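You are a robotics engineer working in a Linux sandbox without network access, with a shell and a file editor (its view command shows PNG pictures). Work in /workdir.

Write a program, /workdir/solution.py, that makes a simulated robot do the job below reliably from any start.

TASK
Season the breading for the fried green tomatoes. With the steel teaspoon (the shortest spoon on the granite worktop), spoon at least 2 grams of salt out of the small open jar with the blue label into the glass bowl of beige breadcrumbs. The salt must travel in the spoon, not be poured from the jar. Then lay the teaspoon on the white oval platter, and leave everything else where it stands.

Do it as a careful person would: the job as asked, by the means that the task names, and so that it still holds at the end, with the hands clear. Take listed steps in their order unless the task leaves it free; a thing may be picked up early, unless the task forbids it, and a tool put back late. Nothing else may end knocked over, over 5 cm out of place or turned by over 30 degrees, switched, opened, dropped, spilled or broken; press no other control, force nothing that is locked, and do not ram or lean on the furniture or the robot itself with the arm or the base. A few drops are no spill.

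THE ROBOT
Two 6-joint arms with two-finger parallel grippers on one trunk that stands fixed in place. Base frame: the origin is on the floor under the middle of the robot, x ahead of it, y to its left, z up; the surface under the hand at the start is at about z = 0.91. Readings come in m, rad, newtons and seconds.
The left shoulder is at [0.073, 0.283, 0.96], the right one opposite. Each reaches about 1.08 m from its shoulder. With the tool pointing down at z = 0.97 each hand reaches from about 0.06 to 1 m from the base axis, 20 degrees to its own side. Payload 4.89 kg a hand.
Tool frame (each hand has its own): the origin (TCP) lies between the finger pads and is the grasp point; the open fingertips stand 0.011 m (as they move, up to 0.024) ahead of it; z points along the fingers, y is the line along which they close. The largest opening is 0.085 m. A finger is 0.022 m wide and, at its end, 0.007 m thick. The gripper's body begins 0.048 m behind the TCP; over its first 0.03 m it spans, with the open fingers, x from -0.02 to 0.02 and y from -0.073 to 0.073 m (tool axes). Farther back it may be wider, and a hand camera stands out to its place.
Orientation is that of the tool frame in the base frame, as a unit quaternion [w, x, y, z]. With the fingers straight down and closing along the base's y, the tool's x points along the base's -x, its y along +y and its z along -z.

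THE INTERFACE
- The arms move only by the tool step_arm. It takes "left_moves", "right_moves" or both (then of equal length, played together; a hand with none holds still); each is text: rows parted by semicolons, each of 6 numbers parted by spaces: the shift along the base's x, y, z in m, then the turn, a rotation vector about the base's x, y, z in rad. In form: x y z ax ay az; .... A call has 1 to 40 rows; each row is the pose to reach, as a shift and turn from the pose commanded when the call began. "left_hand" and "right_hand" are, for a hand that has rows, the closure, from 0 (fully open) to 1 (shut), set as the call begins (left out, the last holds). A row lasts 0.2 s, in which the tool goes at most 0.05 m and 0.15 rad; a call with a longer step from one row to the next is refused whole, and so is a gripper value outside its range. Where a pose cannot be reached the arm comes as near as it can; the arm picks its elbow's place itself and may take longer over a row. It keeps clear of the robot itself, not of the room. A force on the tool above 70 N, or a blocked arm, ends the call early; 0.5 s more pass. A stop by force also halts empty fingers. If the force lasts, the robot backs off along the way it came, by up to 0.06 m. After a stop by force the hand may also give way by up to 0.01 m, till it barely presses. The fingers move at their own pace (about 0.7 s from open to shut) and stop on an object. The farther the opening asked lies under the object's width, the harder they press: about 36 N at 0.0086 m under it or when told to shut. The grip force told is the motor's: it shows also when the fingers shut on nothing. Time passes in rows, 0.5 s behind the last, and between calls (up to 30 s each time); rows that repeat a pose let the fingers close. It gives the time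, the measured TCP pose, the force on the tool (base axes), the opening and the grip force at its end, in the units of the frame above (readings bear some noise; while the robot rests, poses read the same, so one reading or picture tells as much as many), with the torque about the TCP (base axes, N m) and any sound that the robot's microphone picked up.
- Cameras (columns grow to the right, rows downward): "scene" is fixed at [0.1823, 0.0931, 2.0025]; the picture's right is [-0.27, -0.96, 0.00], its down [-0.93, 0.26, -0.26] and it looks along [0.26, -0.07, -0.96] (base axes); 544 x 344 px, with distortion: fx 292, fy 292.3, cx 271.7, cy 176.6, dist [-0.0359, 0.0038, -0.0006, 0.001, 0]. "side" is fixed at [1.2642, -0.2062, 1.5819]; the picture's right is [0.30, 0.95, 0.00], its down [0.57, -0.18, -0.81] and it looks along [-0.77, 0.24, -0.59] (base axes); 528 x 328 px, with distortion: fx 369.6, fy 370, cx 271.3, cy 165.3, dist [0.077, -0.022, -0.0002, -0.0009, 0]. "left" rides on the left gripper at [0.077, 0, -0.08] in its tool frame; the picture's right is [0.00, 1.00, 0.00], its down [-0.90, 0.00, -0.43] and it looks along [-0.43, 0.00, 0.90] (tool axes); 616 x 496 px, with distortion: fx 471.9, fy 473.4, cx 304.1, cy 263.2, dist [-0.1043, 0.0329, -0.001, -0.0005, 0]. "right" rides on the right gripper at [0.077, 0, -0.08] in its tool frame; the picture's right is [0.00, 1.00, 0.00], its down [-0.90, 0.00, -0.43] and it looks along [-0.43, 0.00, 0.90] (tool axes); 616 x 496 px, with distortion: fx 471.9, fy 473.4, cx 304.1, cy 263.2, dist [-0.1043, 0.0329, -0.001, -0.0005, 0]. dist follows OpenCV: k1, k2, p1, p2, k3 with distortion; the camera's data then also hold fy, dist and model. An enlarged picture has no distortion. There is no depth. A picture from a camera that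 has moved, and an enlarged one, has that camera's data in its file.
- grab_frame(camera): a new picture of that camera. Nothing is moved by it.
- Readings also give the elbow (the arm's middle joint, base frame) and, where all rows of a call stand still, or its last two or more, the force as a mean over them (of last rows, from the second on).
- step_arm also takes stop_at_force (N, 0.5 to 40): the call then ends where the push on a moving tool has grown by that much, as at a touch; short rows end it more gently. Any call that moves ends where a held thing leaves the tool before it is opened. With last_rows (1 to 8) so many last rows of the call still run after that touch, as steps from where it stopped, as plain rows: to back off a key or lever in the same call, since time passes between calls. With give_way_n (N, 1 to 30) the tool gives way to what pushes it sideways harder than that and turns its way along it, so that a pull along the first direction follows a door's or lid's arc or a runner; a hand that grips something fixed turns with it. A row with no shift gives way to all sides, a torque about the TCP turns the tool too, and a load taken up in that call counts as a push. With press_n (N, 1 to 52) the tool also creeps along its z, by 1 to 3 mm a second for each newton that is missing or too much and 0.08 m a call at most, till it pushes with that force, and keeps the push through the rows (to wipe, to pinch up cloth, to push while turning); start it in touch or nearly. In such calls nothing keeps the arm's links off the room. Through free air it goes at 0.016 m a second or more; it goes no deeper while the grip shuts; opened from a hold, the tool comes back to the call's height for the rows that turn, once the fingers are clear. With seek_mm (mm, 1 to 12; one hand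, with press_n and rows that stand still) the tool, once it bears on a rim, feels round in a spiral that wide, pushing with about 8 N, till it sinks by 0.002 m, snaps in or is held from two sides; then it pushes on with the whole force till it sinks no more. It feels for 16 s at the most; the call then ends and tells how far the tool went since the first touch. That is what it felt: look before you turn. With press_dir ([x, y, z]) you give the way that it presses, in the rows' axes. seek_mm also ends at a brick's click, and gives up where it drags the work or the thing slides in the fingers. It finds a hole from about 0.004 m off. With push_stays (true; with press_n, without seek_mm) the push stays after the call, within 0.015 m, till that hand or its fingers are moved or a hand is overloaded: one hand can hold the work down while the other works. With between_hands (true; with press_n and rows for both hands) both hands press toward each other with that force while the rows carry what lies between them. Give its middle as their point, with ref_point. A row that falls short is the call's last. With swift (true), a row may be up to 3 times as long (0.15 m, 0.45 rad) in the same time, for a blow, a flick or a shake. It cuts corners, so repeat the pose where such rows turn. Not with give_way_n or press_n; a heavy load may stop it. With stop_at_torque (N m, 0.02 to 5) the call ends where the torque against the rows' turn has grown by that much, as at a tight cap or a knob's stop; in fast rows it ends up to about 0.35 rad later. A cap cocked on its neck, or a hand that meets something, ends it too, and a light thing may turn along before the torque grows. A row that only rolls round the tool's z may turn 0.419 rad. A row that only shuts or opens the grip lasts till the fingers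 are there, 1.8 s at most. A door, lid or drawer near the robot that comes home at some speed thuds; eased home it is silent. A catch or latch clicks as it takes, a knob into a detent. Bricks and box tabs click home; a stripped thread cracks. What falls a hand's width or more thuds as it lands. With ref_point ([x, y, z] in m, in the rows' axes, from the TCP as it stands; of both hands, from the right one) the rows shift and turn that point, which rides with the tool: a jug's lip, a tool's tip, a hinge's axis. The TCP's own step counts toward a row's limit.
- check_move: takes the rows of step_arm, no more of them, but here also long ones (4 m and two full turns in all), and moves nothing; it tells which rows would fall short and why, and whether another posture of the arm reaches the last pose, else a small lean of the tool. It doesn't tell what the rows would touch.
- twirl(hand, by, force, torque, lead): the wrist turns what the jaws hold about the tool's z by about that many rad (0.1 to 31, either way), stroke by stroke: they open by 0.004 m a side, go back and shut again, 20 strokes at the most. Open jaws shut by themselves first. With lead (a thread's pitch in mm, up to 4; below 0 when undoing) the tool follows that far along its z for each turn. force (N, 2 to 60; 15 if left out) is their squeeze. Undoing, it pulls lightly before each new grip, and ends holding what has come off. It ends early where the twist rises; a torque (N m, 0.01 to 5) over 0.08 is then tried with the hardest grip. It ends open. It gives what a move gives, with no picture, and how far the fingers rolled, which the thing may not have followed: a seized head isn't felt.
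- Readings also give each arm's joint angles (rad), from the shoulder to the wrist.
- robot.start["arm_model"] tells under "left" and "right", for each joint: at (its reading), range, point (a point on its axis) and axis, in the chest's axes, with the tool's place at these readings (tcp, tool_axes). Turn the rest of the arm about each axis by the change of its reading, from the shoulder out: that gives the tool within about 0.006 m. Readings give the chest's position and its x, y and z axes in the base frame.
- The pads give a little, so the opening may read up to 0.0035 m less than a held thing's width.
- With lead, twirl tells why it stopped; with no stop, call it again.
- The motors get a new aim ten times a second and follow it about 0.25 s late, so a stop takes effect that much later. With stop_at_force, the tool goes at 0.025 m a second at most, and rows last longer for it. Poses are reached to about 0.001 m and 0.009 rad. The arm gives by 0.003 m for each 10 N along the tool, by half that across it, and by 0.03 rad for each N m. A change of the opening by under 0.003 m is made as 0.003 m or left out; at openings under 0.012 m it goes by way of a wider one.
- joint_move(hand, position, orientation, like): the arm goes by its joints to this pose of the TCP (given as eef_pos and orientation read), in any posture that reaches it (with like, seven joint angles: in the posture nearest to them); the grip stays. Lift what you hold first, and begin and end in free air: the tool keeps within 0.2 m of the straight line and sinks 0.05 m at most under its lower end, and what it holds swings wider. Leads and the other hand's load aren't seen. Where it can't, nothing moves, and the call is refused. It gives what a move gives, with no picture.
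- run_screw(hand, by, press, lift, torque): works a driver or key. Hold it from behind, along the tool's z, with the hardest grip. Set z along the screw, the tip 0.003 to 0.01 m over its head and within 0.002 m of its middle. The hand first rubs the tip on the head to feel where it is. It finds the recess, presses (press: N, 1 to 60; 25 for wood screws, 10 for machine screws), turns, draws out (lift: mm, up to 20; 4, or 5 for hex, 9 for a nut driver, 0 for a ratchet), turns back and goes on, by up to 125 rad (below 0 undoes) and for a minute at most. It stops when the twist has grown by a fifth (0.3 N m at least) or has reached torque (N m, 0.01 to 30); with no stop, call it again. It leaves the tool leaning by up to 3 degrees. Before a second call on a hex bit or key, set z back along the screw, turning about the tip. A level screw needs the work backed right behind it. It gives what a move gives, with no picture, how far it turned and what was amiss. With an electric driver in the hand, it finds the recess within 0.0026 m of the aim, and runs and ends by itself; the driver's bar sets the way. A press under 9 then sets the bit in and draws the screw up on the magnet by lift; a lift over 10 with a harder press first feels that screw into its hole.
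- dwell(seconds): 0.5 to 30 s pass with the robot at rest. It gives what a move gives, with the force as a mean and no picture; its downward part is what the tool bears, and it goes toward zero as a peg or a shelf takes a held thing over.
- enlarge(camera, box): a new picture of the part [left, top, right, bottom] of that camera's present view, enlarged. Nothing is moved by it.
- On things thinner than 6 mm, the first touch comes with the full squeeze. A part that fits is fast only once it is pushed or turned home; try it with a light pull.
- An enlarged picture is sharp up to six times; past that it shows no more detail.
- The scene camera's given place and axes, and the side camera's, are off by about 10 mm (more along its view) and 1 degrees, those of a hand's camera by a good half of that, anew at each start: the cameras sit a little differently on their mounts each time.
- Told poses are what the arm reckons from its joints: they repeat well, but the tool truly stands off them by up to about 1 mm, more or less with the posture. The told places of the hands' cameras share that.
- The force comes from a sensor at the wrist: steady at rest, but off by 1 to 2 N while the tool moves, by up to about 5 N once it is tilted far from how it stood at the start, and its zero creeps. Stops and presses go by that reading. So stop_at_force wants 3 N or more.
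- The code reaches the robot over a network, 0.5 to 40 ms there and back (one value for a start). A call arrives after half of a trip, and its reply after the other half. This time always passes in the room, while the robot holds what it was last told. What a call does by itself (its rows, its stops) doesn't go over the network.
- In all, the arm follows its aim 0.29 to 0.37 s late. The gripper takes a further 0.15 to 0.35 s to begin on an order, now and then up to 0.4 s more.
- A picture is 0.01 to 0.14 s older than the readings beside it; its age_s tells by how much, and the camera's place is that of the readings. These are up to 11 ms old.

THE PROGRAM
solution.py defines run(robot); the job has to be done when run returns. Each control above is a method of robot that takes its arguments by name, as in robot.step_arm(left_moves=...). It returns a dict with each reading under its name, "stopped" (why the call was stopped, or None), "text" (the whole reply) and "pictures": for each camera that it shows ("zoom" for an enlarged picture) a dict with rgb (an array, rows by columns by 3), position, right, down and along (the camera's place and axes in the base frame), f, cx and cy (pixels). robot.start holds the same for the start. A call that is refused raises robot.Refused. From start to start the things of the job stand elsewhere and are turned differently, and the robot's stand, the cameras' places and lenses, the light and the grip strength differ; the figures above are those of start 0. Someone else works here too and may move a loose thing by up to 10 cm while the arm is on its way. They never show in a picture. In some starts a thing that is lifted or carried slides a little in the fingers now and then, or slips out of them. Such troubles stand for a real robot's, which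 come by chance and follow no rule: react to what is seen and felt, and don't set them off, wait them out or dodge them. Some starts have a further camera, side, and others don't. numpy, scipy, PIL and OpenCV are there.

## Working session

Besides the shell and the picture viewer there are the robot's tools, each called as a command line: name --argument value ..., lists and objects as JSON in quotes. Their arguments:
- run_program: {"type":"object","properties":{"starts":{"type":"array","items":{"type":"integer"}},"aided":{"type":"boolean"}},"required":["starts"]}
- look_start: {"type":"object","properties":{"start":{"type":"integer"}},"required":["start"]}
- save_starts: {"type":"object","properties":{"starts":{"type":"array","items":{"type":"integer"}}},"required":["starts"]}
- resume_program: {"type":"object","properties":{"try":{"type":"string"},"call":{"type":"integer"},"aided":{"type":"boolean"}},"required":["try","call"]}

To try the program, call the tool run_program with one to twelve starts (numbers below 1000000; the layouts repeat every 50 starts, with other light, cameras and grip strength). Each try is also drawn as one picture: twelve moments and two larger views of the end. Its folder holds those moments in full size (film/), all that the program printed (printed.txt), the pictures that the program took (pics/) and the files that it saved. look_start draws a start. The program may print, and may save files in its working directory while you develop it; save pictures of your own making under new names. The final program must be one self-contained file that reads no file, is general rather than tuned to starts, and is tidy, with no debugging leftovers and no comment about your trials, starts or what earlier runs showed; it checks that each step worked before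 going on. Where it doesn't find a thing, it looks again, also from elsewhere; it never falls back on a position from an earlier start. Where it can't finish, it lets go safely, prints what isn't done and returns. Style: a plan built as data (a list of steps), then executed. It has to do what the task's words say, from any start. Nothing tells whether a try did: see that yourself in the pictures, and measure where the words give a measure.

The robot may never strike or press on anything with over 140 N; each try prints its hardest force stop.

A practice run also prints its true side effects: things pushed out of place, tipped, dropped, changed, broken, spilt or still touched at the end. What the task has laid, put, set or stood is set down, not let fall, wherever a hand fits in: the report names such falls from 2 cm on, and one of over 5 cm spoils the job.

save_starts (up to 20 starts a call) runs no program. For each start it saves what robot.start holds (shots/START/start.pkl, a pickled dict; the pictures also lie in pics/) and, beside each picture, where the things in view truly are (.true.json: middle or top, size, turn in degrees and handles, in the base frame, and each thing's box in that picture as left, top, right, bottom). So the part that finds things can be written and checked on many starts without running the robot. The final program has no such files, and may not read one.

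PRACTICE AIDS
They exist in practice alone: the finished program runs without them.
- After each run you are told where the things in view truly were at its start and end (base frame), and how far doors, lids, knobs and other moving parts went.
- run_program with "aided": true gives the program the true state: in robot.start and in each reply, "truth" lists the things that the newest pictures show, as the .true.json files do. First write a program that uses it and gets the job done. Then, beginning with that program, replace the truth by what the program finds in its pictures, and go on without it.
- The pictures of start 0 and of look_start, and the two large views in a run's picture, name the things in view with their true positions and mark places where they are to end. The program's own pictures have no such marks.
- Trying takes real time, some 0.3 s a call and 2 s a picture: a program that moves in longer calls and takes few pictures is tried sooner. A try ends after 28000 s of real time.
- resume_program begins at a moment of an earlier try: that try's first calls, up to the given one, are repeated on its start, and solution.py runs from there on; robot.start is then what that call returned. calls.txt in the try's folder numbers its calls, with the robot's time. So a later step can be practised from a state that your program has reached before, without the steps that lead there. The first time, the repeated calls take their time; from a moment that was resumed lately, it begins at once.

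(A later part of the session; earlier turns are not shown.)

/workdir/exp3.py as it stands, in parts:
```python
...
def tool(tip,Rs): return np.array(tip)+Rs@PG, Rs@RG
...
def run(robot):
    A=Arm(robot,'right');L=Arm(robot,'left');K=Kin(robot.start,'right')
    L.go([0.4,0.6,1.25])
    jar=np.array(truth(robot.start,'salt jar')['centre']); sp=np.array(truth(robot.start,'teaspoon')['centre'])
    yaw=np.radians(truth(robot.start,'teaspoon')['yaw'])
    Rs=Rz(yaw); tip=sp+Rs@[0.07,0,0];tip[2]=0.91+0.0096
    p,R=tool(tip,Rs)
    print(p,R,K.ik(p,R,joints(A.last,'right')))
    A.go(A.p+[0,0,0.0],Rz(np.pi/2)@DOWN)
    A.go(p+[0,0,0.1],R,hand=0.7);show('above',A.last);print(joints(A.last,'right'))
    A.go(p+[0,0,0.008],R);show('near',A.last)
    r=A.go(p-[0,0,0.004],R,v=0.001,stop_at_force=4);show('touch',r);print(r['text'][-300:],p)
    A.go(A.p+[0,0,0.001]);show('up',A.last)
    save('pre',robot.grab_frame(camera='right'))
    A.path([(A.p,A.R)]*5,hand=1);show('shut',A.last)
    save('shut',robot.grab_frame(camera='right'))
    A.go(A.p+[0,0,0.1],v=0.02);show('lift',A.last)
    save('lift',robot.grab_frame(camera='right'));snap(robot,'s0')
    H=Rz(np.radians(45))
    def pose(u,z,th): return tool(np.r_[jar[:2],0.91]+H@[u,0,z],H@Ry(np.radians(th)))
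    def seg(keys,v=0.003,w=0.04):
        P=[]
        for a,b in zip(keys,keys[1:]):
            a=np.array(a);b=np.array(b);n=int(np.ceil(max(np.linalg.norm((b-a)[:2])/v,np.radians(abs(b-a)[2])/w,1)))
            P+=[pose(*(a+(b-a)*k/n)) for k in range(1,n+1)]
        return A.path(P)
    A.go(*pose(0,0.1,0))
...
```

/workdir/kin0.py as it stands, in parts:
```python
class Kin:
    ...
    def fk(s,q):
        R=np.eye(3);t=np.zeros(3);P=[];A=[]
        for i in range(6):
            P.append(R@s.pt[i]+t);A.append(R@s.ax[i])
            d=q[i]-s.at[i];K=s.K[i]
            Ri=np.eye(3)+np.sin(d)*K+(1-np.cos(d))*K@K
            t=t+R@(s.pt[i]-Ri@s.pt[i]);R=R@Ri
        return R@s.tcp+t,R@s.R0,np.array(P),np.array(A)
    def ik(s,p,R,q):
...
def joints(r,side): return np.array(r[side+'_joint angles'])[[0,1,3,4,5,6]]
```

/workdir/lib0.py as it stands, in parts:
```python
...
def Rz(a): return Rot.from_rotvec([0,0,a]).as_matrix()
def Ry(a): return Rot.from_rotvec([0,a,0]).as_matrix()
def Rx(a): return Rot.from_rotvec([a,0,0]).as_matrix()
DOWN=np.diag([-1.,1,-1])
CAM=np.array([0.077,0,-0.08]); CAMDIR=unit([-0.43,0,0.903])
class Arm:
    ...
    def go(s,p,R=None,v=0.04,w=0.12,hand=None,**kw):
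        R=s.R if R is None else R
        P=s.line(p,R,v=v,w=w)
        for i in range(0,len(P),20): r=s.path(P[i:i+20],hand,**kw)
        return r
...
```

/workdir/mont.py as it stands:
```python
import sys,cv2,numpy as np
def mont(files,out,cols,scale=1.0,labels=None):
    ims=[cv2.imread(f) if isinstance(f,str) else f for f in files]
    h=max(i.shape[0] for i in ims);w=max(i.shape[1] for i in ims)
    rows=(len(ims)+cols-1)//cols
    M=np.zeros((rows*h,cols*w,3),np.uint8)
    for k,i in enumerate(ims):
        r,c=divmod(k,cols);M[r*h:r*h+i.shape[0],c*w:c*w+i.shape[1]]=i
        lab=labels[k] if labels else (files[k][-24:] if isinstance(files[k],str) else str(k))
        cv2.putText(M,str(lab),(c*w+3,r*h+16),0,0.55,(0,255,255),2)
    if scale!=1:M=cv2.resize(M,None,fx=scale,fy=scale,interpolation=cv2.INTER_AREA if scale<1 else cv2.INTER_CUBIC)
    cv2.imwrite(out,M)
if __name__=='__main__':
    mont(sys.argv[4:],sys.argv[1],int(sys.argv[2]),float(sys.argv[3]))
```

run_program --starts '[9]' --aided true

```text
start 9: the program ran to its end; ended at 36 s after 25 calls; force stops 0; side effects: teaspoon is still touched; picture: runs/005_start9/film.png
truly, at the start (base frame, m): teaspoon middle [0.297, -0.046, 0.917], turned -5.0 degrees; salt jar middle [0.465, 0.009, 0.942], turned 7.0 degrees; crumb bowl middle [0.821, 0.184, 0.956], turned -90.0 degrees; serving platter middle [0.29, 0.25, 0.924], turned 86.0 degrees; salt jar cap middle [0.57, -0.15, 0.918], turned -90.0 degrees; green tomato slice middle [0.543, 0.244, 0.92], turned 145.0 degrees; green tomato slice middle [0.554, 0.324, 0.92], turned -168.0 degrees; green tomato slice middle [0.544, 0.403, 0.92], turned -121.0 degrees; baking tray middle [0.591, 0.274, 0.922], turned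 -92.0 degrees; green tomato slice middle [0.55, 0.159, 0.92], turned 98.0 degrees; paper towel middle [0.591, 0.273, 0.914], its own corners [[0.484, 0.452, 0.915], [0.474, 0.1, 0.914], [0.698, 0.094, 0.914], [0.708, 0.446, 0.914]], 100% lying open; glass lid middle [0.82, -0.187, 1.093], turned -109.0 degrees; green tomato slice middle [0.663, 0.307, 0.92], turned 4.0 degrees; green tomato slice middle [0.653, 0.393, 0.92], turned 51.0 degrees; green tomato slice middle [0.666, 0.235, 0.921], turned -43.0 degrees; green tomato slice middle [0.656, 0.16, 0.92], turned -90.0 degrees
truly, at the end (base frame, m): teaspoon middle [0.395, -0.026, 0.988], turned 30.0 degrees; salt jar middle [0.481, 0.024, 0.942], turned 2.0 degrees; crumb bowl middle [0.821, 0.184, 0.956], turned -90.0 degrees; serving platter middle [0.298, 0.249, 0.924], turned 82.0 degrees; salt jar cap middle [0.57, -0.15, 0.918], turned -90.0 degrees; green tomato slice middle [0.55, 0.159, 0.92], turned 98.0 degrees; green tomato slice middle [0.544, 0.403, 0.92], turned -121.0 degrees; green tomato slice middle [0.554, 0.324, 0.92], turned -168.0 degrees; green tomato slice middle [0.543, 0.244, 0.92], turned 145.0 degrees; green tomato slice middle [0.656, 0.16, 0.92], turned -90.0 degrees; baking tray middle [0.591, 0.274, 0.922], turned -92.0 degrees; paper towel middle [0.591, 0.273, 0.914], its own corners [[0.484, 0.452, 0.915], [0.474, 0.1, 0.914], [0.698, 0.094, 0.914], [0.708, 0.446, 0.914]], 100% lying open; green tomato slice middle [0.653, 0.393, 0.92], turned 51.0 degrees; green tomato slice middle [0.663, 0.307, 0.92], turned 4.0 degrees; dredging fork middle [0.505, 0.65, 0.921], turned -86.0 degrees; green tomato slice middle [0.666, 0.235, 0.921], turned -43.0 degrees
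: 19.0, 'tilt': 56, 'foot_top_z': [0.912, 1.039], 'handles': [[0.405, -0.012, 0.991]]}, {'name': 'salt jar', 'centre': [0.48, 0.023, 0.942], 'size': [0.06, 0.06, 0.064], 'yaw': 2.0, 'tilt': 0, 'foot_top_z': [0.91, 0.974]}, {'name': 'crumb bowl', 'centre': [0.821, 0.184, 0.956], 'size': [0.204, 0.201, 0.092], 'yaw': -90.0, 'tilt': 0, 'foot_top_z': [0.91, 1.002]}]
rise {'t': 31.5, 'stopped': None, 'right_eef_pos': [0.397, -0.0176, 1.0124], 'right_force': [1.9, -0.4, -1.9], 'right_torque': [0.02, 0.29, -0.05], 'right_gripper_width': 0.0073, 'right_grip_force': 21.6}
s5 [{'name': 'teaspoon', 'centre': [0.406, -0.018, 0.981], 'size': [0.14, 0.029, 0.014], 'yaw': 26.0, 'tilt': 40, 'foot_top_z': [0.93, 1.032], 'handles': [[0.392, -0.024, 0.993]]}, {'name': 'salt jar', 'centre': [0.481, 0.024, 0.942], 'size': [0.06, 0.06, 0.064], 'yaw': 2.0, 'tilt': 0, 'foot_top_z': [0.91, 0.974]}, {'name': 'crumb bowl', 'centre': [0.821, 0.184, 0.956], 'size': [0.204, 0.201, 0.092], 'yaw': -90.0, 'tilt': 0, 'foot_top_z': [0.91, 1.002]}]
rise {'t': 36.4, 'stopped': None, 'right_eef_pos': [0.3772, -0.0369, 1.0106], 'right_force': [-2.7, 1.0, -1.2], 'right_torque': [-0.09, -0.39, -0.18], 'right_gripper_width': 0.0073, 'right_grip_force': 21.7}
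s6 [{'name': 'teaspoon', 'centre': [0.395, -0.026, 0.988], 'size': [0.14, 0.029, 0.014], 'yaw': 30.0, 'tilt': 8, 'foot_top_z': [0.971, 1.004], 'handles': [[0.379, -0.036, 0.99]]}, {'name': 'salt jar', 'centre': [0.481, 0.024, 0.942], 'size': [0.06, 0.06, 0.064], 'yaw': 2.0, 'tilt': 0, 'foot_top_z': [0.91, 0.974]}, {'name': 'crumb bowl', 'centre': [0.821, 0.184, 0.956], 'size': [0.204, 0.201, 0.092], 'yaw': -90.0, 'tilt': 0, 'foot_top_z': [0.91, 1.002]}]
t: 36.4
left_eef_pos: [0.3746, 0.3651, 1.1913]
left_orientation: [0.001, 0.001, 1.0, -0.003]
left_force: [0.3, -0.4, -0.9]
left_torque: [0.04, 0.04, 0.0]
left_gripper_width: 0.0853
left_grip_force: 0.1
left_joint angles: [-0.265, -0.468, 0.0, 1.796, 1.33, 1.566, -0.267]
left_elbow: [-0.1233, 0.3632, 1.3391]
right_eef_pos: [0.3772, -0.0369, 1.0106]
right_orientation: [-0.067, 0.932, 0.251, 0.252]
right_force: [-2.7, 1.0, -1.2]
right_torque: [-0.09, -0.39, -0.18]
right_gripper_width: 0.0073
right_grip_force: 21.7
right_joint angles: [0.635, -0.129, 0.0, 2.271, 2.665, 1.627, -3.049]
right_elbow: [0.0121, -0.4472, 1.3811]
right joints allow a turn about the tool's z of: [6.109, 0.0]
chest position: [-0.0, 0.0001, 0.96]
chest axes: [[1.0, 0.0, 0.0], [0.0, 1.0, 0.0], [0.0, 0.0, 1.0]]
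stops so far: 1
```

```bash
cd /workdir; D=runs/005_start9; head -40 $D/printed.txt | cut -c1-330; python3 mont.py v/a.png 3 0.8 $D/{pre,shut,lift}_right.png $D/s{0,2,3,4,5,6}_zoom.png
```

```text
stopped stopped in row 4 (left hand): the arm was blocked (upper arm on something outside); the commanded pose is now the measured one
[ 0.27261941 -0.04386697  0.93688461] [[ 0.86272992 -0.08715574  0.49809735]
 [-0.07547909 -0.9961947  -0.04357787]
 [ 0.5         0.         -0.8660254 ]] [ 0.99306041 -0.02743914  2.33872686  2.57675994  2.0275468  -2.12336703]
above {'t': 7.9, 'stopped': None, 'right_eef_pos': [0.2721, -0.0444, 1.0369], 'right_force': [-1.6, 0.9, -1.1], 'right_torque': [-0.12, -0.27, -0.06], 'right_gripper_width': 0.0252, 'right_grip_force': 0.0}
[ 0.997 -0.194  2.176  2.248  2.032 -2.122]
near {'t': 9.1, 'stopped': None, 'right_eef_pos': [0.2725, -0.0438, 0.9449], 'right_force': [-1.0, -0.2, -0.7], 'right_torque': [0.01, -0.18, 0.02], 'right_gripper_width': 0.0252, 'right_grip_force': 0.2}
stopped stopped in row 12 (right hand): the force on the tool changed by as much as was asked; the commanded pose now lies on the row's line, as far along as the tool got
touch {'t': 12.1, 'stopped': "stopped in row 12 (right hand): the force on the tool changed by as much as was asked; the commanded pose now lies on the row's line, as far along as the tool got", 'right_eef_pos': [0.2724, -0.0438, 0.9361], 'right_force': [-2.0, 0.6, -0.6], 'right_torque': [-0.06, -0.3, -0.02], 'right_gripper_widt
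 of: [5.061, -0.873]
chest position: [-0.0, 0.0001, 0.96]
chest axes: [[1.0, 0.0, 0.0], [0.0, 1.0, 0.0], [0.0, 0.0, 1.0]]
stops so far: 1
stopped in row 12 (right hand): the force on the tool changed by as much as was asked; the commanded pose now lies on the row's line, as far along as the tool got [ 0.27261941 -0.04386697  0.93688461]
up {'t': 12.9, 'stopped': None, 'right_eef_pos': [0.2725, -0.0438, 0.9371], 'right_force': [-1.7, 0.3, -1.1], 'right_torque': [-0.05, -0.29, -0.01], 'right_gripper_width': 0.0252, 'right_grip_force': 0.0}
shut {'t': 15.2, 'stopped': None, 'right_eef_pos': [0.2725, -0.0438, 0.9371], 'right_force': [-1.5, 0.4, -0.8], 'right_torque': [-0.05, -0.24, -0.01], 'right_gripper_width': 0.0073, 'right_grip_force': 21.8}
lift {'t': 17.0, 'stopped': None, 'right_eef_pos': [0.2723, -0.044, 1.0372], 'right_force': [-1.5, 0.8, -1.9], 'right_torque': [-0.12, -0.3, -0.06], 'right_gripper_width': 0.0073, 'right_grip_force': 21.5}
s0 [{'name': 'teaspoon', 'centre': [0.297, -0.046, 1.017], 'size': [0.14, 0.029, 0.014], 'yaw': -5.0, 'tilt': 3, 'foot_top_z': [1.007, 1.026], 'handles': [[0.277, -0.044, 1.017]]}, {'name': 'salt jar', 'centre': [0.465, 0.009, 0.942], 'size': [0.06, 0.06, 0.064], 'yaw': 7.0, 'tilt': 0, 'foot_top_z': [0.91, 0.974]}, {'name': 'cru
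over {'t': 22.4, 'stopped': None, 'right_eef_pos': [0.4202, 0.0061, 1.0838], 'right_force': [5.1, 0.9, -0.9], 'right_torque': [-0.15, 0.54, -0.36], 'right_gripper_width': 0.0073, 'right_grip_force': 21.5}
[ 0.709  0.654  0.853  0.716  1.758 -2.972]
s1 [{'name': 'teaspoon', 'centre': [0.415, -0.008, 1.056], 'size': [0.14, 0.029, 0.014], 'yaw': -4.0, 'tilt': 76, 'foot_top_z': [0.985, 1.127], 'handles': [[0.408, -0.008, 1.074]]}, {'name': 'salt jar', 'centre': [0.465, 0.009, 0.942], 'size': [0.06, 0.06, 0.064], 'yaw': 7.0, 'tilt': 0, 'foot_top_z': [0.91, 0.974]}, {'name': 'cr
in {'t': 24.3, 'stopped': None, 'right_eef_pos': [0.4206, 0.0057, 1.0369], 'right_force': [5.1, 0.8, -1.6], 'right_torque': [-0.2, 0.58, -0.35], 'right_gripper_width': 0.0073, 'right_grip_force': 22.0}
s2 [{'name': 'teaspoon', 'centre': [0.415, -0.008, 1.009], 'size': [0.14, 0.029, 0.014], 'yaw': -4.0, 'tilt': 76, 'foot_top_z': [0.938, 1.079], 'handles': [[0.408, -0.008, 1.027]]}, {'name': 'salt jar', 'centre': [0.465, 0.009, 0.942], 'size': [0.06, 0.06, 0.064], 'yaw': 7.0, 'tilt': 0, 'foot_top_z': [0.91, 0.974]}, {'name': 'cr
plunge {'t': 26.4, 'stopped': None, 'right_eef_pos': [0.4193, 0.0048, 1.0166], 'right_force': [3.7, 0.4, -1.1], 'right_torque': [-0.14, 0.45, -0.25], 'right_gripper_width': 0.0073, 'right_grip_force': 21.8}
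s3 [{'name': 'teaspoon', 'centre': [0.414, -0.009, 0.988], 'size': [0.14, 0.029, 0.014], 'yaw': -1.0, 'tilt': 74, 'foot_top_z': [0.918, 1.058], 'handles': [[0.407, -0.009, 1.006]]}, {'name': 'salt jar', 'centre': [0.466, 0.01, 0.942], 'size': [0.06, 0.06, 0.064], 'yaw': 6.0, 'tilt': 0, 'foot_top_z': [0.91, 0.974]}, {'name': 'cru
sweep {'t': 29.0, 'stopped': None, 'right_eef_pos': [0.4132, -0.0014, 1.007], 'right_force': [3.1, 0.1, -1.4], 'right_torque': [-0.1, 0.47, -0.17], 'right_gripper_width': 0.0073, 'right_grip_force': 21.6}
s4 [{'name': 'teaspoon', 'centre': [0.415, -0.008, 0.975], 'size': [0.14, 0.029, 0.014], 'yaw': 19.0, 'tilt': 56, 'foot_top_z': [0.912, 1.039], 'handles': [[0.405, -0.012, 0.991]]}, {'name': 'salt jar', 'centre': [0.48, 0.023, 0.942], 'size': [0.06, 0.06, 0.064], 'yaw': 2.0, 'tilt': 0, 'foot_top_z': [0.91, 0.974]}, {'name': 'cru
rise {'t': 31.5, 'stopped': None, 'right_eef_pos': [0.397, -0.0176, 1.0124], 'right_force': [1.9, -0.4, -1.9], 'right_torque': [0.02, 0.29, -0.05], 'right_gripper_width': 0.0073, 'right_grip_force': 21.6}
s5 [{'name': 'teaspoon', 'centre': [0.406, -0.018, 0.981], 'size': [0.14, 0.029, 0.014], 'yaw': 26.0, 'tilt': 40, 'foot_top_z': [0.93, 1.032], 'handles': [[0.392, -0.024, 0.993]]}, {'name': 'salt jar', 'centre': [0.481, 0.024, 0.942], 'size': [0.06, 0.06, 0.064], 'yaw': 2.0, 'tilt': 0, 'foot_top_z': [0.91, 0.974]}, {'name': 'cru
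rise {'t': 36.4, 'stopped': None, 'right_eef_pos': [0.3772, -0.0369, 1.0106], 'right_force': [-2.7, 1.0, -1.2], 'right_torque': [-0.09, -0.39, -0.18], 'right_gripper_width': 0.0073, 'right_grip_force': 21.7}
s6 [{'name': 'teaspoon', 'centre': [0.395, -0.026, 0.988], 'size': [0.14, 0.029, 0.014], 'yaw': 30.0, 'tilt': 8, 'foot_top_z': [0.971, 1.004], 'handles': [[0.379, -0.036, 0.99]]}, {'name': 'salt jar', 'centre': [0.481, 0.024, 0.942], 'size': [0.06, 0.06, 0.064], 'yaw': 2.0, 'tilt': 0, 'foot_top_z': [0.91, 0.974]}, {'name': 'crum
t: 36.4
left_eef_pos: [0.3746, 0.3651, 1.1913]
left_orientation: [0.001, 0.001, 1.0, -0.003]
left_force: [0.3, -0.4, -0.9]
left_torque: [0.04, 0.04, 0.0]
left_gripper_width: 0.0853
left_grip_force: 0.1
left_joint angles: [-0.265, -0.468, 0.0, 1.796, 1.33, 1.566, -0.267]
left_elbow: [-0.1233, 0.3632, 1.3391]
```

View /workdir/v/a.png

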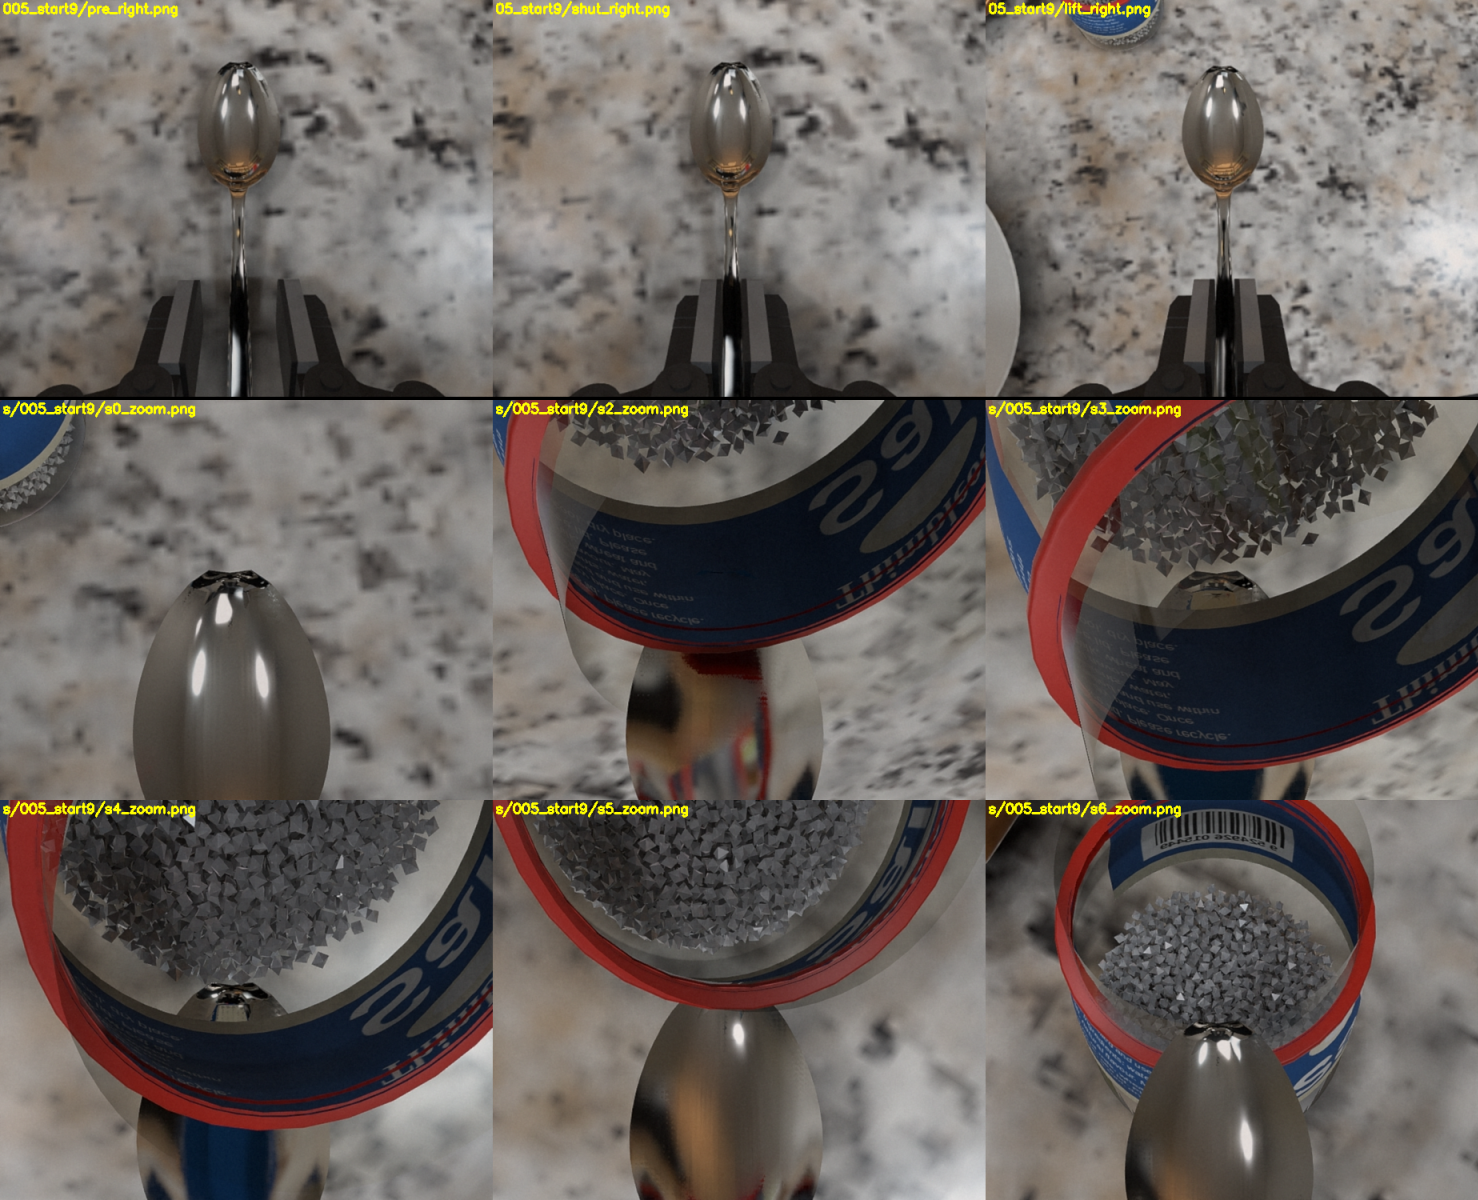

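```bash
cd /workdir; python3 - <<'E'
import json,glob
seen={}
for s in range(30):
    T=json.load(open(f'shots/{s}/pics/000_scene.true.json'))['things']
    tr=[t for t in T if t['name']=='baking tray'][0]['centre']
    for t in T:
        if t['name'] not in seen and 'centre' in t and 'size' in t:
            seen[t['name']]=1;print(t['name'],round(t['centre'][0]-tr[0]+.591,3),round(t['centre'][1]-tr[1]+.224,3),t['size'],t['yaw'],t['foot_top_z'])
E
python3 - <<'E'
import re
s=open('/workdir/exp3.py').read()
s=s.replace("'right'","SIDE").replace("right_","left_").replace("L=Arm(robot,'left')","L=Arm(robot,'right')")
s="SIDE='left'\n"+s
s=s.replace("L.go([0.4,0.6,1.25])","L.go(L.p+[0,0,0.25]);L.go([0.42,-0.27,1.5]);print(joints(L.last,'right'))")
s=s.replace("A.go(A.p+[0,0,0.0],Rz(np.pi/2)@DOWN)","A.go([0.4,0.05,1.15],Rz(-np.pi/2)@DOWN);print(joints(A.last,SIDE));A.go([0.4,0.05,1.15],Rz(-np.pi/2-1.3)@DOWN);print(joints(A.last,SIDE))")
s=s.replace("Rz(np.radians(45))","Rz(np.radians(20))")
open('/workdir/exp4.py','w').write(s)
E
cat > t4.py <<'E'
exec(open('lib0.py').read());exec(open('kin0.py').read());exec(open('exp4.py').read())
np.set_printoptions(precision=2,suppress=True)
st=pickle.load(open('shots/9/start.pkl','rb'))
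K=Kin(st,'left');q0=joints(st,'left');print(q0)
for h in range(-180,180,30):
    q=q0.copy();q[0]=0.9
    p,R=tool([0.36,-0.05,0.92],Rz(np.radians(h)));q=K.ik(p,R,q)
    if q is not None:q[5]=(q[5]+np.pi)%(2*np.pi)-np.pi
    print(h,q)
E
python3 t4.py
```

```text
teaspoon 0.299 -0.152 [0.14, 0.029, 0.014] -45.0 [0.91, 0.924]
salt jar 0.372 0.016 [0.06, 0.06, 0.064] 170.0 [0.91, 0.974]
crumb bowl 0.821 0.134 [0.204, 0.201, 0.092] -90.0 [0.91, 1.002]
serving platter 0.32 0.25 [0.36, 0.246, 0.028] -90.0 [0.91, 0.938]
green tomato slice 0.544 0.353 [0.069, 0.071, 0.011] -121.0 [0.915, 0.926]
baking tray 0.591 0.224 [0.392, 0.265, 0.025] -92.0 [0.91, 0.935]
salt jar cap 0.57 -0.2 [0.06, 0.06, 0.016] -90.0 [0.91, 0.926]
dredging fork 0.505 0.6 [0.195, 0.025, 0.022] -86.0 [0.91, 0.932]
glass lid 0.82 -0.237 [0.314, 0.314, 0.073] -109.0 [1.057, 1.13]
electric skillet 0.818 -0.231 [0.424, 0.306, 0.129] -90.0 [0.928, 1.057]
bamboo board 0.795 -0.244 [0.501, 0.292, 0.018] -90.0 [0.91, 0.928]
dial thermometer 0.893 -0.159 [0.054, 0.054, 0.201] 169.0 [0.963, 1.095]
buttermilk bowl 0.822 0.329 [0.172, 0.169, 0.078] -90.0 [0.91, 0.988]
flour bowl 0.71 0.55 [0.23, 0.226, 0.105] -90.0 [0.91, 1.015]
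hot sauce cap 0.918 0.225 [0.021, 0.021, 0.014] -52.0 [1.07, 1.084]
[-0.05 -0.45  1.83  1.38  1.57 -0.05]
-180 [0.55 0.56 1.35 1.45 1.31 0.48]
-150 [0.42 0.36 1.69 1.72 1.15 0.87]
-120 [0.33 0.13 2.04 2.07 1.06 1.35]
-90 [ 0.36 -0.06  2.34  2.49  1.08  1.98]
-60 [ 0.57 -0.11  2.48  2.85  1.34  2.72]
-30 [ 0.91 -0.    2.39  2.88  1.76 -2.81]
0 [ 1.11  0.16  2.13  2.54  2.03 -2.09]
30 [ 1.15  0.34  1.79  2.07  2.09 -1.46]
60 [ 1.09  0.53  1.44  1.67  2.01 -0.94]
90 [ 0.98  0.68  1.15  1.38  1.85 -0.53]
120 [ 0.84  0.75  1.01  1.25  1.67 -0.18]
150 [0.69 0.7  1.09 1.28 1.49 0.15]
```

```bash
cd /workdir; sed -i "s/print(n,\[t for t in r\['truth'\].*/print(n,[{k:v for k,v in t.items() if k not in('size','handles')} for t in r['truth'] if t['name']=='teaspoon' or 'salt' in t['name'] and 'cap' not in t['name']])/" exp4.py; cat lib0.py kin0.py exp4.py > solution.py
```

```text
(no output)
```

run_program --starts '[9]' --aided true

```text
start 9: the program ran to its end; ended at 40 s after 27 calls; force stops 0; side effects: teaspoon is still touched; picture: runs/006_start9/film.png
truly, at the start (base frame, m): teaspoon middle [0.297, -0.046, 0.917], turned -5.0 degrees; salt jar middle [0.465, 0.009, 0.942], turned 7.0 degrees; crumb bowl middle [0.821, 0.184, 0.956], turned -90.0 degrees; serving platter middle [0.29, 0.25, 0.924], turned 86.0 degrees; salt jar cap middle [0.57, -0.15, 0.918], turned -90.0 degrees; green tomato slice middle [0.543, 0.244, 0.92], turned 145.0 degrees; green tomato slice middle [0.554, 0.324, 0.92], turned -168.0 degrees; green tomato slice middle [0.544, 0.403, 0.92], turned -121.0 degrees; baking tray middle [0.591, 0.274, 0.922], turned -92.0 degrees; green tomato slice middle [0.55, 0.159, 0.92], turned 98.0 degrees;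 paper towel middle [0.591, 0.273, 0.914], its own corners [[0.484, 0.452, 0.915], [0.474, 0.1, 0.914], [0.698, 0.094, 0.914], [0.708, 0.446, 0.914]], 100% lying open; glass lid middle [0.82, -0.187, 1.093], turned -109.0 degrees; green tomato slice middle [0.663, 0.307, 0.92], turned 4.0 degrees; green tomato slice middle [0.653, 0.393, 0.92], turned 51.0 degrees; green tomato slice middle [0.666, 0.235, 0.921], turned -43.0 degrees; green tomato slice middle [0.656, 0.16, 0.92], turned -90.0 degrees
truly, at the end (base frame, m): teaspoon middle [0.415, -0.01, 0.986], turned 20.0 degrees; salt jar middle [0.464, 0.008, 0.942], turned 6.0 degrees; crumb bowl middle [0.821, 0.184, 0.956], turned -90.0 degrees; serving platter middle [0.29, 0.25, 0.924], turned 86.0 degrees; salt jar cap middle [0.57, -0.15, 0.918], turned -90.0 degrees; green tomato slice middle [0.55, 0.159, 0.92], turned 98.0 degrees; green tomato slice middle [0.543, 0.244, 0.92], turned 145.0 degrees; green tomato slice middle [0.656, 0.16, 0.92], turned -90.0 degrees; paper towel middle [0.591, 0.273, 0.914], its own corners [[0.484, 0.452, 0.915], [0.474, 0.1, 0.914], [0.698, 0.094, 0.914], [0.708, 0.446, 0.914]], 100% lying open; baking tray middle [0.591, 0.274, 0.922], turned -92.0 degrees; green tomato slice middle [0.666, 0.235, 0.921], turned -43.0 degrees; green tomato slice middle [0.554, 0.324, 0.92], turned -168.0 degrees; green tomato slice middle [0.663, 0.307, 0.92], turned 4.0 degrees; bamboo board middle [0.795, -0.193, 0.919], turned -90.0 degrees
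'foot_top_z': [0.91, 0.974]}]
plunge {'t': 30.0, 'stopped': None, 'left_eef_pos': [0.4529, 0.0045, 1.013], 'left_force': [0.5, -0.3, 0.6], 'left_torque': [0.04, -0.09, -0.12], 'left_gripper_width': 0.0068, 'left_grip_force': 22.2}
s3 [{'name': 'teaspoon', 'centre': [0.439, -0.001, 0.988], 'yaw': 20.0, 'tilt': 75, 'foot_top_z': [0.919, 1.057]}, {'name': 'salt jar', 'centre': [0.464, 0.009, 0.942], 'yaw': 7.0, 'tilt': 0, 'foot_top_z': [0.91, 0.974]}]
sweep {'t': 32.7, 'stopped': None, 'left_eef_pos': [0.445, 0.0019, 1.0038], 'left_force': [0.0, 0.4, -0.5], 'left_torque': [-0.07, 0.02, -0.03], 'left_gripper_width': 0.0068, 'left_grip_force': 22.1}
s4 [{'name': 'teaspoon', 'centre': [0.44, 0.0, 0.975], 'yaw': 20.0, 'tilt': 54, 'foot_top_z': [0.914, 1.037]}, {'name': 'salt jar', 'centre': [0.464, 0.009, 0.942], 'yaw': 7.0, 'tilt': 0, 'foot_top_z': [0.91, 0.974]}]
rise {'t': 35.2, 'stopped': None, 'left_eef_pos': [0.4237, -0.0057, 1.0096], 'left_force': [0.8, -0.6, -0.8], 'left_torque': [0.08, 0.08, -0.02], 'left_gripper_width': 0.0068, 'left_grip_force': 22.1}
s5 [{'name': 'teaspoon', 'centre': [0.427, -0.005, 0.981], 'yaw': 20.0, 'tilt': 37, 'foot_top_z': [0.933, 1.03]}, {'name': 'salt jar', 'centre': [0.464, 0.009, 0.942], 'yaw': 7.0, 'tilt': 1, 'foot_top_z': [0.91, 0.975]}]
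rise {'t': 40.1, 'stopped': None, 'left_eef_pos': [0.3972, -0.016, 1.0073], 'left_force': [-0.3, -0.1, -1.4], 'left_torque': [0.03, -0.11, 0.07], 'left_gripper_width': 0.0068, 'left_grip_force': 21.3}
s6 [{'name': 'teaspoon', 'centre': [0.415, -0.01, 0.986], 'yaw': 20.0, 'tilt': 3, 'foot_top_z': [0.976, 0.995]}, {'name': 'salt jar', 'centre': [0.464, 0.008, 0.942], 'yaw': 6.0, 'tilt': 0, 'foot_top_z': [0.91, 0.974]}]
t: 40.1
left_eef_pos: [0.3972, -0.016, 1.0073]
left_orientation: [-0.044, 0.952, 0.165, 0.253]
left_force: [-0.3, -0.1, -1.4]
left_torque: [0.03, -0.11, 0.07]
left_gripper_width: 0.0068
left_grip_force: 21.3
left_joint angles: [0.874, 0.152, 0.0, 1.902, 2.25, 2.056, -1.972]
left_elbow: [0.0962, 0.3659, 1.3799]
right_eef_pos: [0.4192, -0.2704, 1.491]
right_orientation: [0.001, -0.001, 1.0, 0.0]
right_force: [-0.5, -0.5, -0.6]
right_torque: [0.07, -0.06, -0.01]
right_gripper_width: 0.0853
right_grip_force: 0.1
right_joint angles: [0.044, 0.321, 0.0, 0.021, 0.342, 1.571, 0.042]
right_elbow: [0.1929, -0.4069, 1.3631]
left joints allow a turn about the tool's z of: [1.047, -4.887]
chest position: [-0.0, 0.0001, 0.96]
chest axes: [[1.0, 0.0, 0.0], [0.0, 1.0, 0.0], [0.0, 0.0, 1.0]]
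```

```bash
cd /workdir; D=runs/006_start9; cat $D/calls.txt | tr '\n' ';'; grep -E '^s[0-9] ' $D/printed.txt | cut -c1-330; python3 mont.py v/a.png 3 0.8 $D/s{1,2,3,4,5,6}_zoom.png
```

```text
1 2.2 s step_arm;2 3.9 s step_arm;3 7.3 s step_arm;4 10.2 s step_arm;5 12.0 s step_arm;6 13.2 s step_arm;7 16.1 s step_arm;8 17.0 s step_arm;9 17.0 s grab_frame;10 19.2 s step_arm;11 19.3 s grab_frame;12 21.1 s step_arm;13 21.2 s grab_frame;14 21.2 s enlarge;15 22.6 s step_arm;16 26.1 s step_arm;17 26.1 s enlarge;18 27.9 s step_arm;19 28.0 s enlarge;20 30.0 s step_arm;21 30.1 s enlarge;22 32.7 s step_arm;23 32.7 s enlarge;24 35.2 s step_arm;25 35.2 s enlarge;26 40.1 s step_arm;27 40.1 s enlarge;s0 [{'name': 'teaspoon', 'centre': [0.297, -0.046, 1.017], 'yaw': -5.0, 'tilt': 1, 'foot_top_z': [1.01, 1.024]}, {'name': 'salt jar', 'centre': [0.465, 0.009, 0.942], 'yaw': 7.0, 'tilt': 0, 'foot_top_z': [0.91, 0.974]}]
s1 [{'name': 'teaspoon', 'centre': [0.44, 0.0, 1.053], 'yaw': 20.0, 'tilt': 79, 'foot_top_z': [0.983, 1.123]}, {'name': 'salt jar', 'centre': [0.465, 0.009, 0.942], 'yaw': 7.0, 'tilt': 0, 'foot_top_z': [0.91, 0.974]}]
s2 [{'name': 'teaspoon', 'centre': [0.441, 0.0, 1.006], 'yaw': 20.0, 'tilt': 77, 'foot_top_z': [0.936, 1.075]}, {'name': 'salt jar', 'centre': [0.465, 0.009, 0.942], 'yaw': 7.0, 'tilt': 0, 'foot_top_z': [0.91, 0.974]}]
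s3 [{'name': 'teaspoon', 'centre': [0.439, -0.001, 0.988], 'yaw': 20.0, 'tilt': 75, 'foot_top_z': [0.919, 1.057]}, {'name': 'salt jar', 'centre': [0.464, 0.009, 0.942], 'yaw': 7.0, 'tilt': 0, 'foot_top_z': [0.91, 0.974]}]
s4 [{'name': 'teaspoon', 'centre': [0.44, 0.0, 0.975], 'yaw': 20.0, 'tilt': 54, 'foot_top_z': [0.914, 1.037]}, {'name': 'salt jar', 'centre': [0.464, 0.009, 0.942], 'yaw': 7.0, 'tilt': 0, 'foot_top_z': [0.91, 0.974]}]
s5 [{'name': 'teaspoon', 'centre': [0.427, -0.005, 0.981], 'yaw': 20.0, 'tilt': 37, 'foot_top_z': [0.933, 1.03]}, {'name': 'salt jar', 'centre': [0.464, 0.009, 0.942], 'yaw': 7.0, 'tilt': 1, 'foot_top_z': [0.91, 0.975]}]
s6 [{'name': 'teaspoon', 'centre': [0.415, -0.01, 0.986], 'yaw': 20.0, 'tilt': 3, 'foot_top_z': [0.976, 0.995]}, {'name': 'salt jar', 'centre': [0.464, 0.008, 0.942], 'yaw': 6.0, 'tilt': 0, 'foot_top_z': [0.91, 0.974]}]
```

View /workdir/v/a.png

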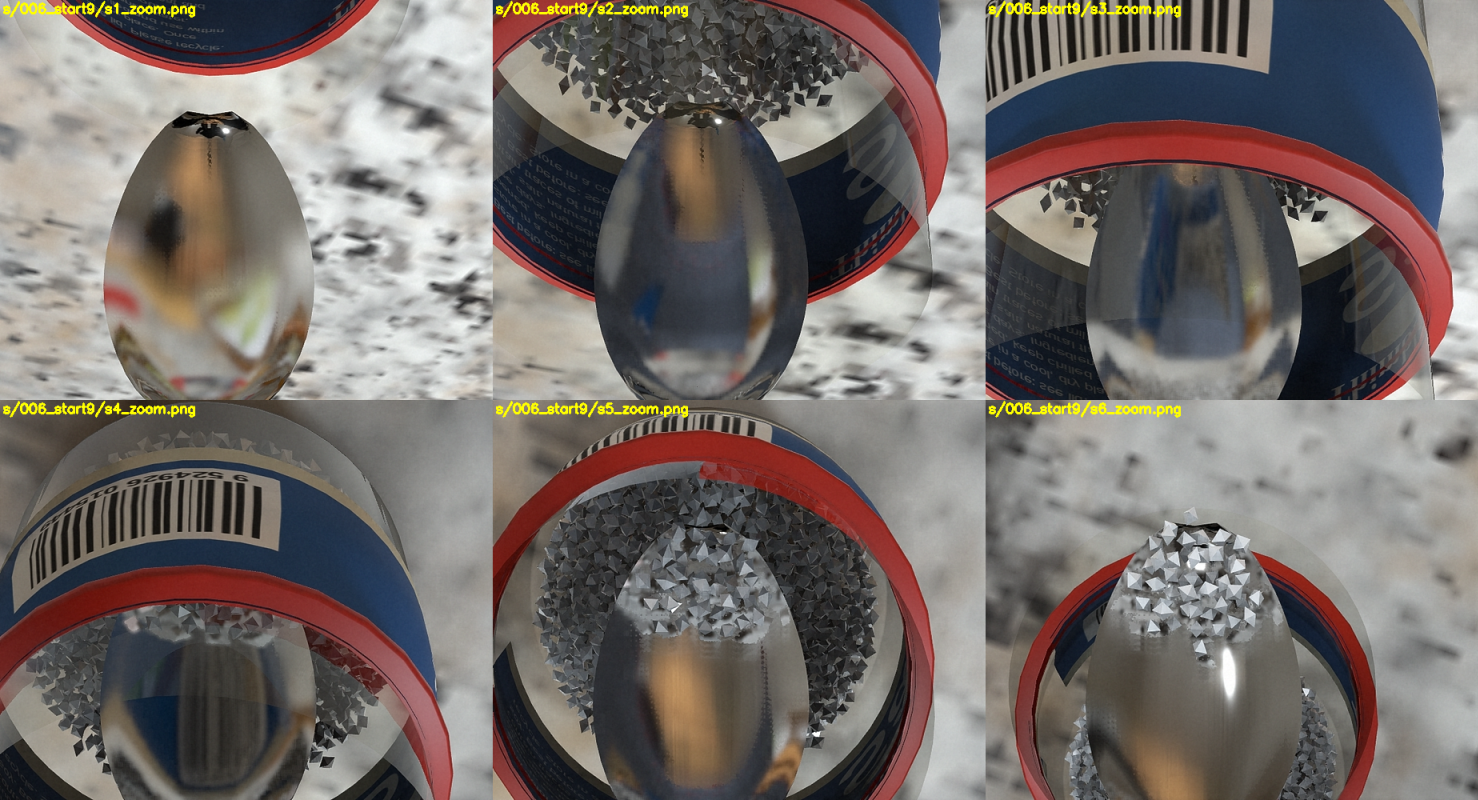

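```bash
cd /workdir; cat > t5.py <<'E'
exec(open('lib0.py').read());exec(open('kin0.py').read());exec(open('exp4.py').read())
np.set_printoptions(precision=2,suppress=True)
st=pickle.load(open('shots/9/start.pkl','rb'))
K=Kin(st,'left')
def sp(c,h,th,ph):
    Rs=Rz(np.radians(h))@Ry(np.radians(th))@Rx(np.radians(ph))
    return tool(np.array(c)+Rs@[0.02,0,0],Rs)
for bowl in ([0.821,0.184],[0.871,0.084],[0.821,0.084]):
  for h0,h1,th,ph in [(20,50,60,-75),(15,40,50,-85),(15,60,65,-80)]:
    q=np.array([0.4,0.5,1.4,2,2,-2.4]);print(bowl,h0,h1,th,ph)
    for t in np.linspace(0,1,5):
        p,R=sp([bowl[0]-0.015,bowl[1]+0.005,1.03-0.045*t],h0+(h1-h0)*t,th*t,ph*t)
        q1=K.ik(p,R,q)
        if q1 is None: print('  fail');continue
        q=q1;P=K.fk(q)[2]
        print('  ',q,'tcp',p,'cam',p+R@CAM,'w1',P[3],'w3',P[5])
E
python3 t5.py
```

```text
[0.821, 0.184] 20 50 60 -75
   [ 0.28  0.4   1.53  2.37  1.87 -2.58] tcp [0.74 0.16 1.05] cam [0.76 0.17 1.16] w1 [0.57 0.27 1.21] w3 [0.67 0.14 1.17]
   [ 0.15  0.38  1.5   2.27  1.51 -2.37] tcp [0.74 0.16 1.05] cam [0.77 0.22 1.15] w1 [0.58 0.33 1.24] w3 [0.69 0.18 1.18]
   [ 0.05  0.36  1.57  2.37  1.2  -2.06] tcp [0.75 0.16 1.06] cam [0.77 0.26 1.12] w1 [0.58 0.39 1.22] w3 [0.7  0.22 1.18]
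   [-0.02  0.37  1.7   2.69  1.01 -1.6 ] tcp [0.76 0.17 1.06] cam [0.75 0.28 1.08] w1 [0.56 0.42 1.17] w3 [0.69 0.24 1.15]
   [-0.01  0.42  1.81  3.12  1.04 -1.  ] tcp [0.77 0.17 1.05] cam [0.72 0.27 1.04] w1 [0.54 0.42 1.11] w3 [0.68 0.24 1.13]
[0.821, 0.184] 15 40 50 -85
   [ 0.25  0.38  1.57  2.41  1.82 -2.69] tcp [0.73 0.17 1.05] cam [0.76 0.18 1.16] w1 [0.56 0.28 1.21] w3 [0.67 0.15 1.17]
   [ 0.12  0.35  1.58  2.37  1.44 -2.48] tcp [0.74 0.17 1.05] cam [0.77 0.22 1.14] w1 [0.57 0.35 1.22] w3 [0.68 0.2  1.18]
   [ 0.02  0.34  1.67  2.52  1.13 -2.17] tcp [0.75 0.17 1.05] cam [0.76 0.26 1.11] w1 [0.56 0.4  1.19] w3 [0.68 0.23 1.16]
   [-0.04  0.38  1.81  2.92  0.96 -1.68] tcp [0.75 0.17 1.05] cam [0.74 0.28 1.07] w1 [0.54 0.43 1.13] w3 [0.67 0.25 1.13]
   [-0.01  0.46  1.9   3.41  1.05 -1.07] tcp [0.76 0.17 1.04] cam [0.71 0.27 1.03] w1 [0.52 0.42 1.06] w3 [0.65 0.24 1.1 ]
[0.821, 0.184] 15 60 65 -80
   [ 0.25  0.38  1.57  2.41  1.82 -2.69] tcp [0.73 0.17 1.05] cam [0.76 0.18 1.16] w1 [0.56 0.28 1.21] w3 [0.67 0.15 1.17]
   [ 0.14  0.37  1.5   2.26  1.47 -2.39] tcp [0.74 0.16 1.06] cam [0.78 0.22 1.14] w1 [0.58 0.34 1.24] w3 [0.69 0.19 1.19]
   [ 0.04  0.36  1.58  2.4   1.18 -1.98] tcp [0.76 0.16 1.06] cam [0.77 0.26 1.11] w1 [0.58 0.39 1.22] w3 [0.7  0.22 1.18]
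   [ 0.    0.38  1.73  2.82  1.06 -1.39] tcp [0.77 0.17 1.06] cam [0.73 0.27 1.07] w1 [0.55 0.41 1.15] w3 [0.69 0.24 1.15]
   [ 0.05  0.44  1.83  3.26  1.24 -0.72] tcp [0.78 0.17 1.05] cam [0.7  0.25 1.04] w1 [0.54 0.39 1.1 ] w3 [0.67 0.22 1.13]
[0.871, 0.084] 20 50 60 -75
   [ 0.39  0.61  1.19  2.21  1.92 -2.47] tcp [0.79 0.06 1.05] cam [0.81 0.07 1.16] w1 [0.64 0.17 1.22] w3 [0.72 0.04 1.17]
   [ 0.28  0.58  1.19  2.17  1.56 -2.25] tcp [0.79 0.06 1.05] cam [0.82 0.12 1.15] w1 [0.65 0.24 1.24] w3 [0.74 0.08 1.18]
   [ 0.19  0.56  1.29  2.33  1.26 -1.93] tcp [0.8  0.06 1.06] cam [0.82 0.16 1.12] w1 [0.65 0.3  1.21] w3 [0.75 0.12 1.18]
   [ 0.14  0.55  1.44  2.68  1.11 -1.46] tcp [0.81 0.07 1.06] cam [0.8  0.18 1.08] w1 [0.63 0.33 1.16] w3 [0.74 0.14 1.15]
   [ 0.15  0.59  1.55  3.08  1.17 -0.89] tcp [0.82 0.07 1.05] cam [0.77 0.17 1.04] w1 [0.62 0.33 1.1 ] w3 [0.73 0.14 1.13]
[0.871, 0.084] 15 40 50 -85
   [ 0.37  0.59  1.24  2.26  1.87 -2.57] tcp [0.78 0.07 1.05] cam [0.81 0.08 1.16] w1 [0.63 0.19 1.21] w3 [0.72 0.05 1.17]
   [ 0.26  0.54  1.28  2.28  1.5  -2.36] tcp [0.79 0.07 1.05] cam [0.82 0.12 1.14] w1 [0.64 0.26 1.22] w3 [0.73 0.1  1.18]
   [ 0.17  0.52  1.41  2.5   1.21 -2.03] tcp [0.8  0.07 1.05] cam [0.81 0.16 1.11] w1 [0.63 0.32 1.19] w3 [0.73 0.13 1.16]
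   [ 0.13  0.55  1.56  2.91  1.07 -1.54] tcp [0.8  0.07 1.05] cam [0.79 0.18 1.07] w1 [0.61 0.34 1.12] w3 [0.72 0.15 1.13]
   [ 0.16  0.62  1.64  3.34  1.2  -0.98] tcp [0.81 0.07 1.04] cam [0.76 0.17 1.03] w1 [0.6  0.32 1.06] w3 [0.7  0.14 1.1 ]
[0.871, 0.084] 15 60 65 -80
   [ 0.37  0.59  1.24  2.26  1.87 -2.57] tcp [0.78 0.07 1.05] cam [0.81 0.08 1.16] w1 [0.63 0.19 1.21] w3 [0.72 0.05 1.17]
   [ 0.27  0.58  1.19  2.16  1.52 -2.26] tcp [0.79 0.06 1.06] cam [0.83 0.12 1.14] w1 [0.65 0.25 1.24] w3 [0.74 0.09 1.19]
   [ 0.19  0.55  1.3   2.36  1.24 -1.84] tcp [0.81 0.06 1.06] cam [0.82 0.16 1.11] w1 [0.65 0.3  1.21] w3 [0.75 0.12 1.18]
   [ 0.16  0.56  1.47  2.79  1.16 -1.26] tcp [0.82 0.07 1.06] cam [0.78 0.17 1.07] w1 [0.63 0.32 1.15] w3 [0.74 0.14 1.15]
   [ 0.21  0.6   1.55  3.17  1.38 -0.63] tcp [0.83 0.07 1.05] cam [0.75 0.15 1.04] w1 [0.61 0.3  1.09] w3 [0.72 0.12 1.13]
[0.821, 0.084] 20 50 60 -75
   [ 0.42  0.51  1.35  2.25  1.93 -2.44] tcp [0.74 0.06 1.05] cam [0.76 0.07 1.16] w1 [0.59 0.18 1.22] w3 [0.67 0.04 1.17]
   [ 0.31  0.47  1.35  2.23  1.57 -2.23] tcp [0.74 0.06 1.05] cam [0.77 0.12 1.15] w1 [0.6  0.24 1.24] w3 [0.69 0.08 1.18]
   [ 0.21  0.45  1.46  2.39  1.27 -1.91] tcp [0.75 0.06 1.06] cam [0.77 0.16 1.12] w1 [0.6  0.3  1.21] w3 [0.7  0.12 1.18]
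   [ 0.15  0.45  1.6   2.74  1.11 -1.45] tcp [0.76 0.07 1.06] cam [0.75 0.18 1.08] w1 [0.59 0.33 1.16] w3 [0.69 0.14 1.15]
   [ 0.16  0.49  1.71  3.14  1.18 -0.88] tcp [0.77 0.07 1.05] cam [0.72 0.17 1.04] w1 [0.57 0.33 1.1 ] w3 [0.68 0.14 1.13]
[0.821, 0.084] 15 40 50 -85
   [ 0.4   0.48  1.4   2.31  1.88 -2.55] tcp [0.73 0.07 1.05] cam [0.76 0.08 1.16] w1 [0.58 0.19 1.22] w3 [0.67 0.05 1.17]
   [ 0.28  0.44  1.45  2.34  1.51 -2.34] tcp [0.74 0.07 1.05] cam [0.77 0.12 1.14] w1 [0.59 0.26 1.22] w3 [0.68 0.1  1.18]
   [ 0.18  0.42  1.57  2.56  1.22 -2.02] tcp [0.75 0.07 1.05] cam [0.76 0.16 1.11] w1 [0.58 0.32 1.19] w3 [0.68 0.13 1.16]
   [ 0.14  0.45  1.71  2.98  1.08 -1.53] tcp [0.75 0.07 1.05] cam [0.74 0.18 1.07] w1 [0.56 0.34 1.12] w3 [0.67 0.15 1.13]
   [ 0.18  0.53  1.79  3.41  1.21 -0.97] tcp [0.76 0.07 1.04] cam [0.71 0.17 1.03] w1 [0.55 0.32 1.06] w3 [0.65 0.14 1.1 ]
[0.821, 0.084] 15 60 65 -80
   [ 0.4   0.48  1.4   2.31  1.88 -2.55] tcp [0.73 0.07 1.05] cam [0.76 0.08 1.16] w1 [0.58 0.19 1.22] w3 [0.67 0.05 1.17]
   [ 0.29  0.47  1.36  2.23  1.53 -2.24] tcp [0.74 0.06 1.06] cam [0.78 0.12 1.14] w1 [0.6  0.25 1.24] w3 [0.69 0.09 1.19]
   [ 0.2   0.45  1.47  2.43  1.25 -1.83] tcp [0.76 0.06 1.06] cam [0.77 0.16 1.11] w1 [0.6  0.3  1.21] w3 [0.7  0.12 1.18]
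   [ 0.17  0.46  1.63  2.86  1.17 -1.25] tcp [0.77 0.07 1.06] cam [0.73 0.17 1.07] w1 [0.58 0.32 1.15] w3 [0.69 0.14 1.15]
   [ 0.23  0.51  1.7   3.24  1.39 -0.62] tcp [0.78 0.07 1.05] cam [0.7  0.15 1.04] w1 [0.57 0.3  1.09] w3 [0.67 0.12 1.13]
```

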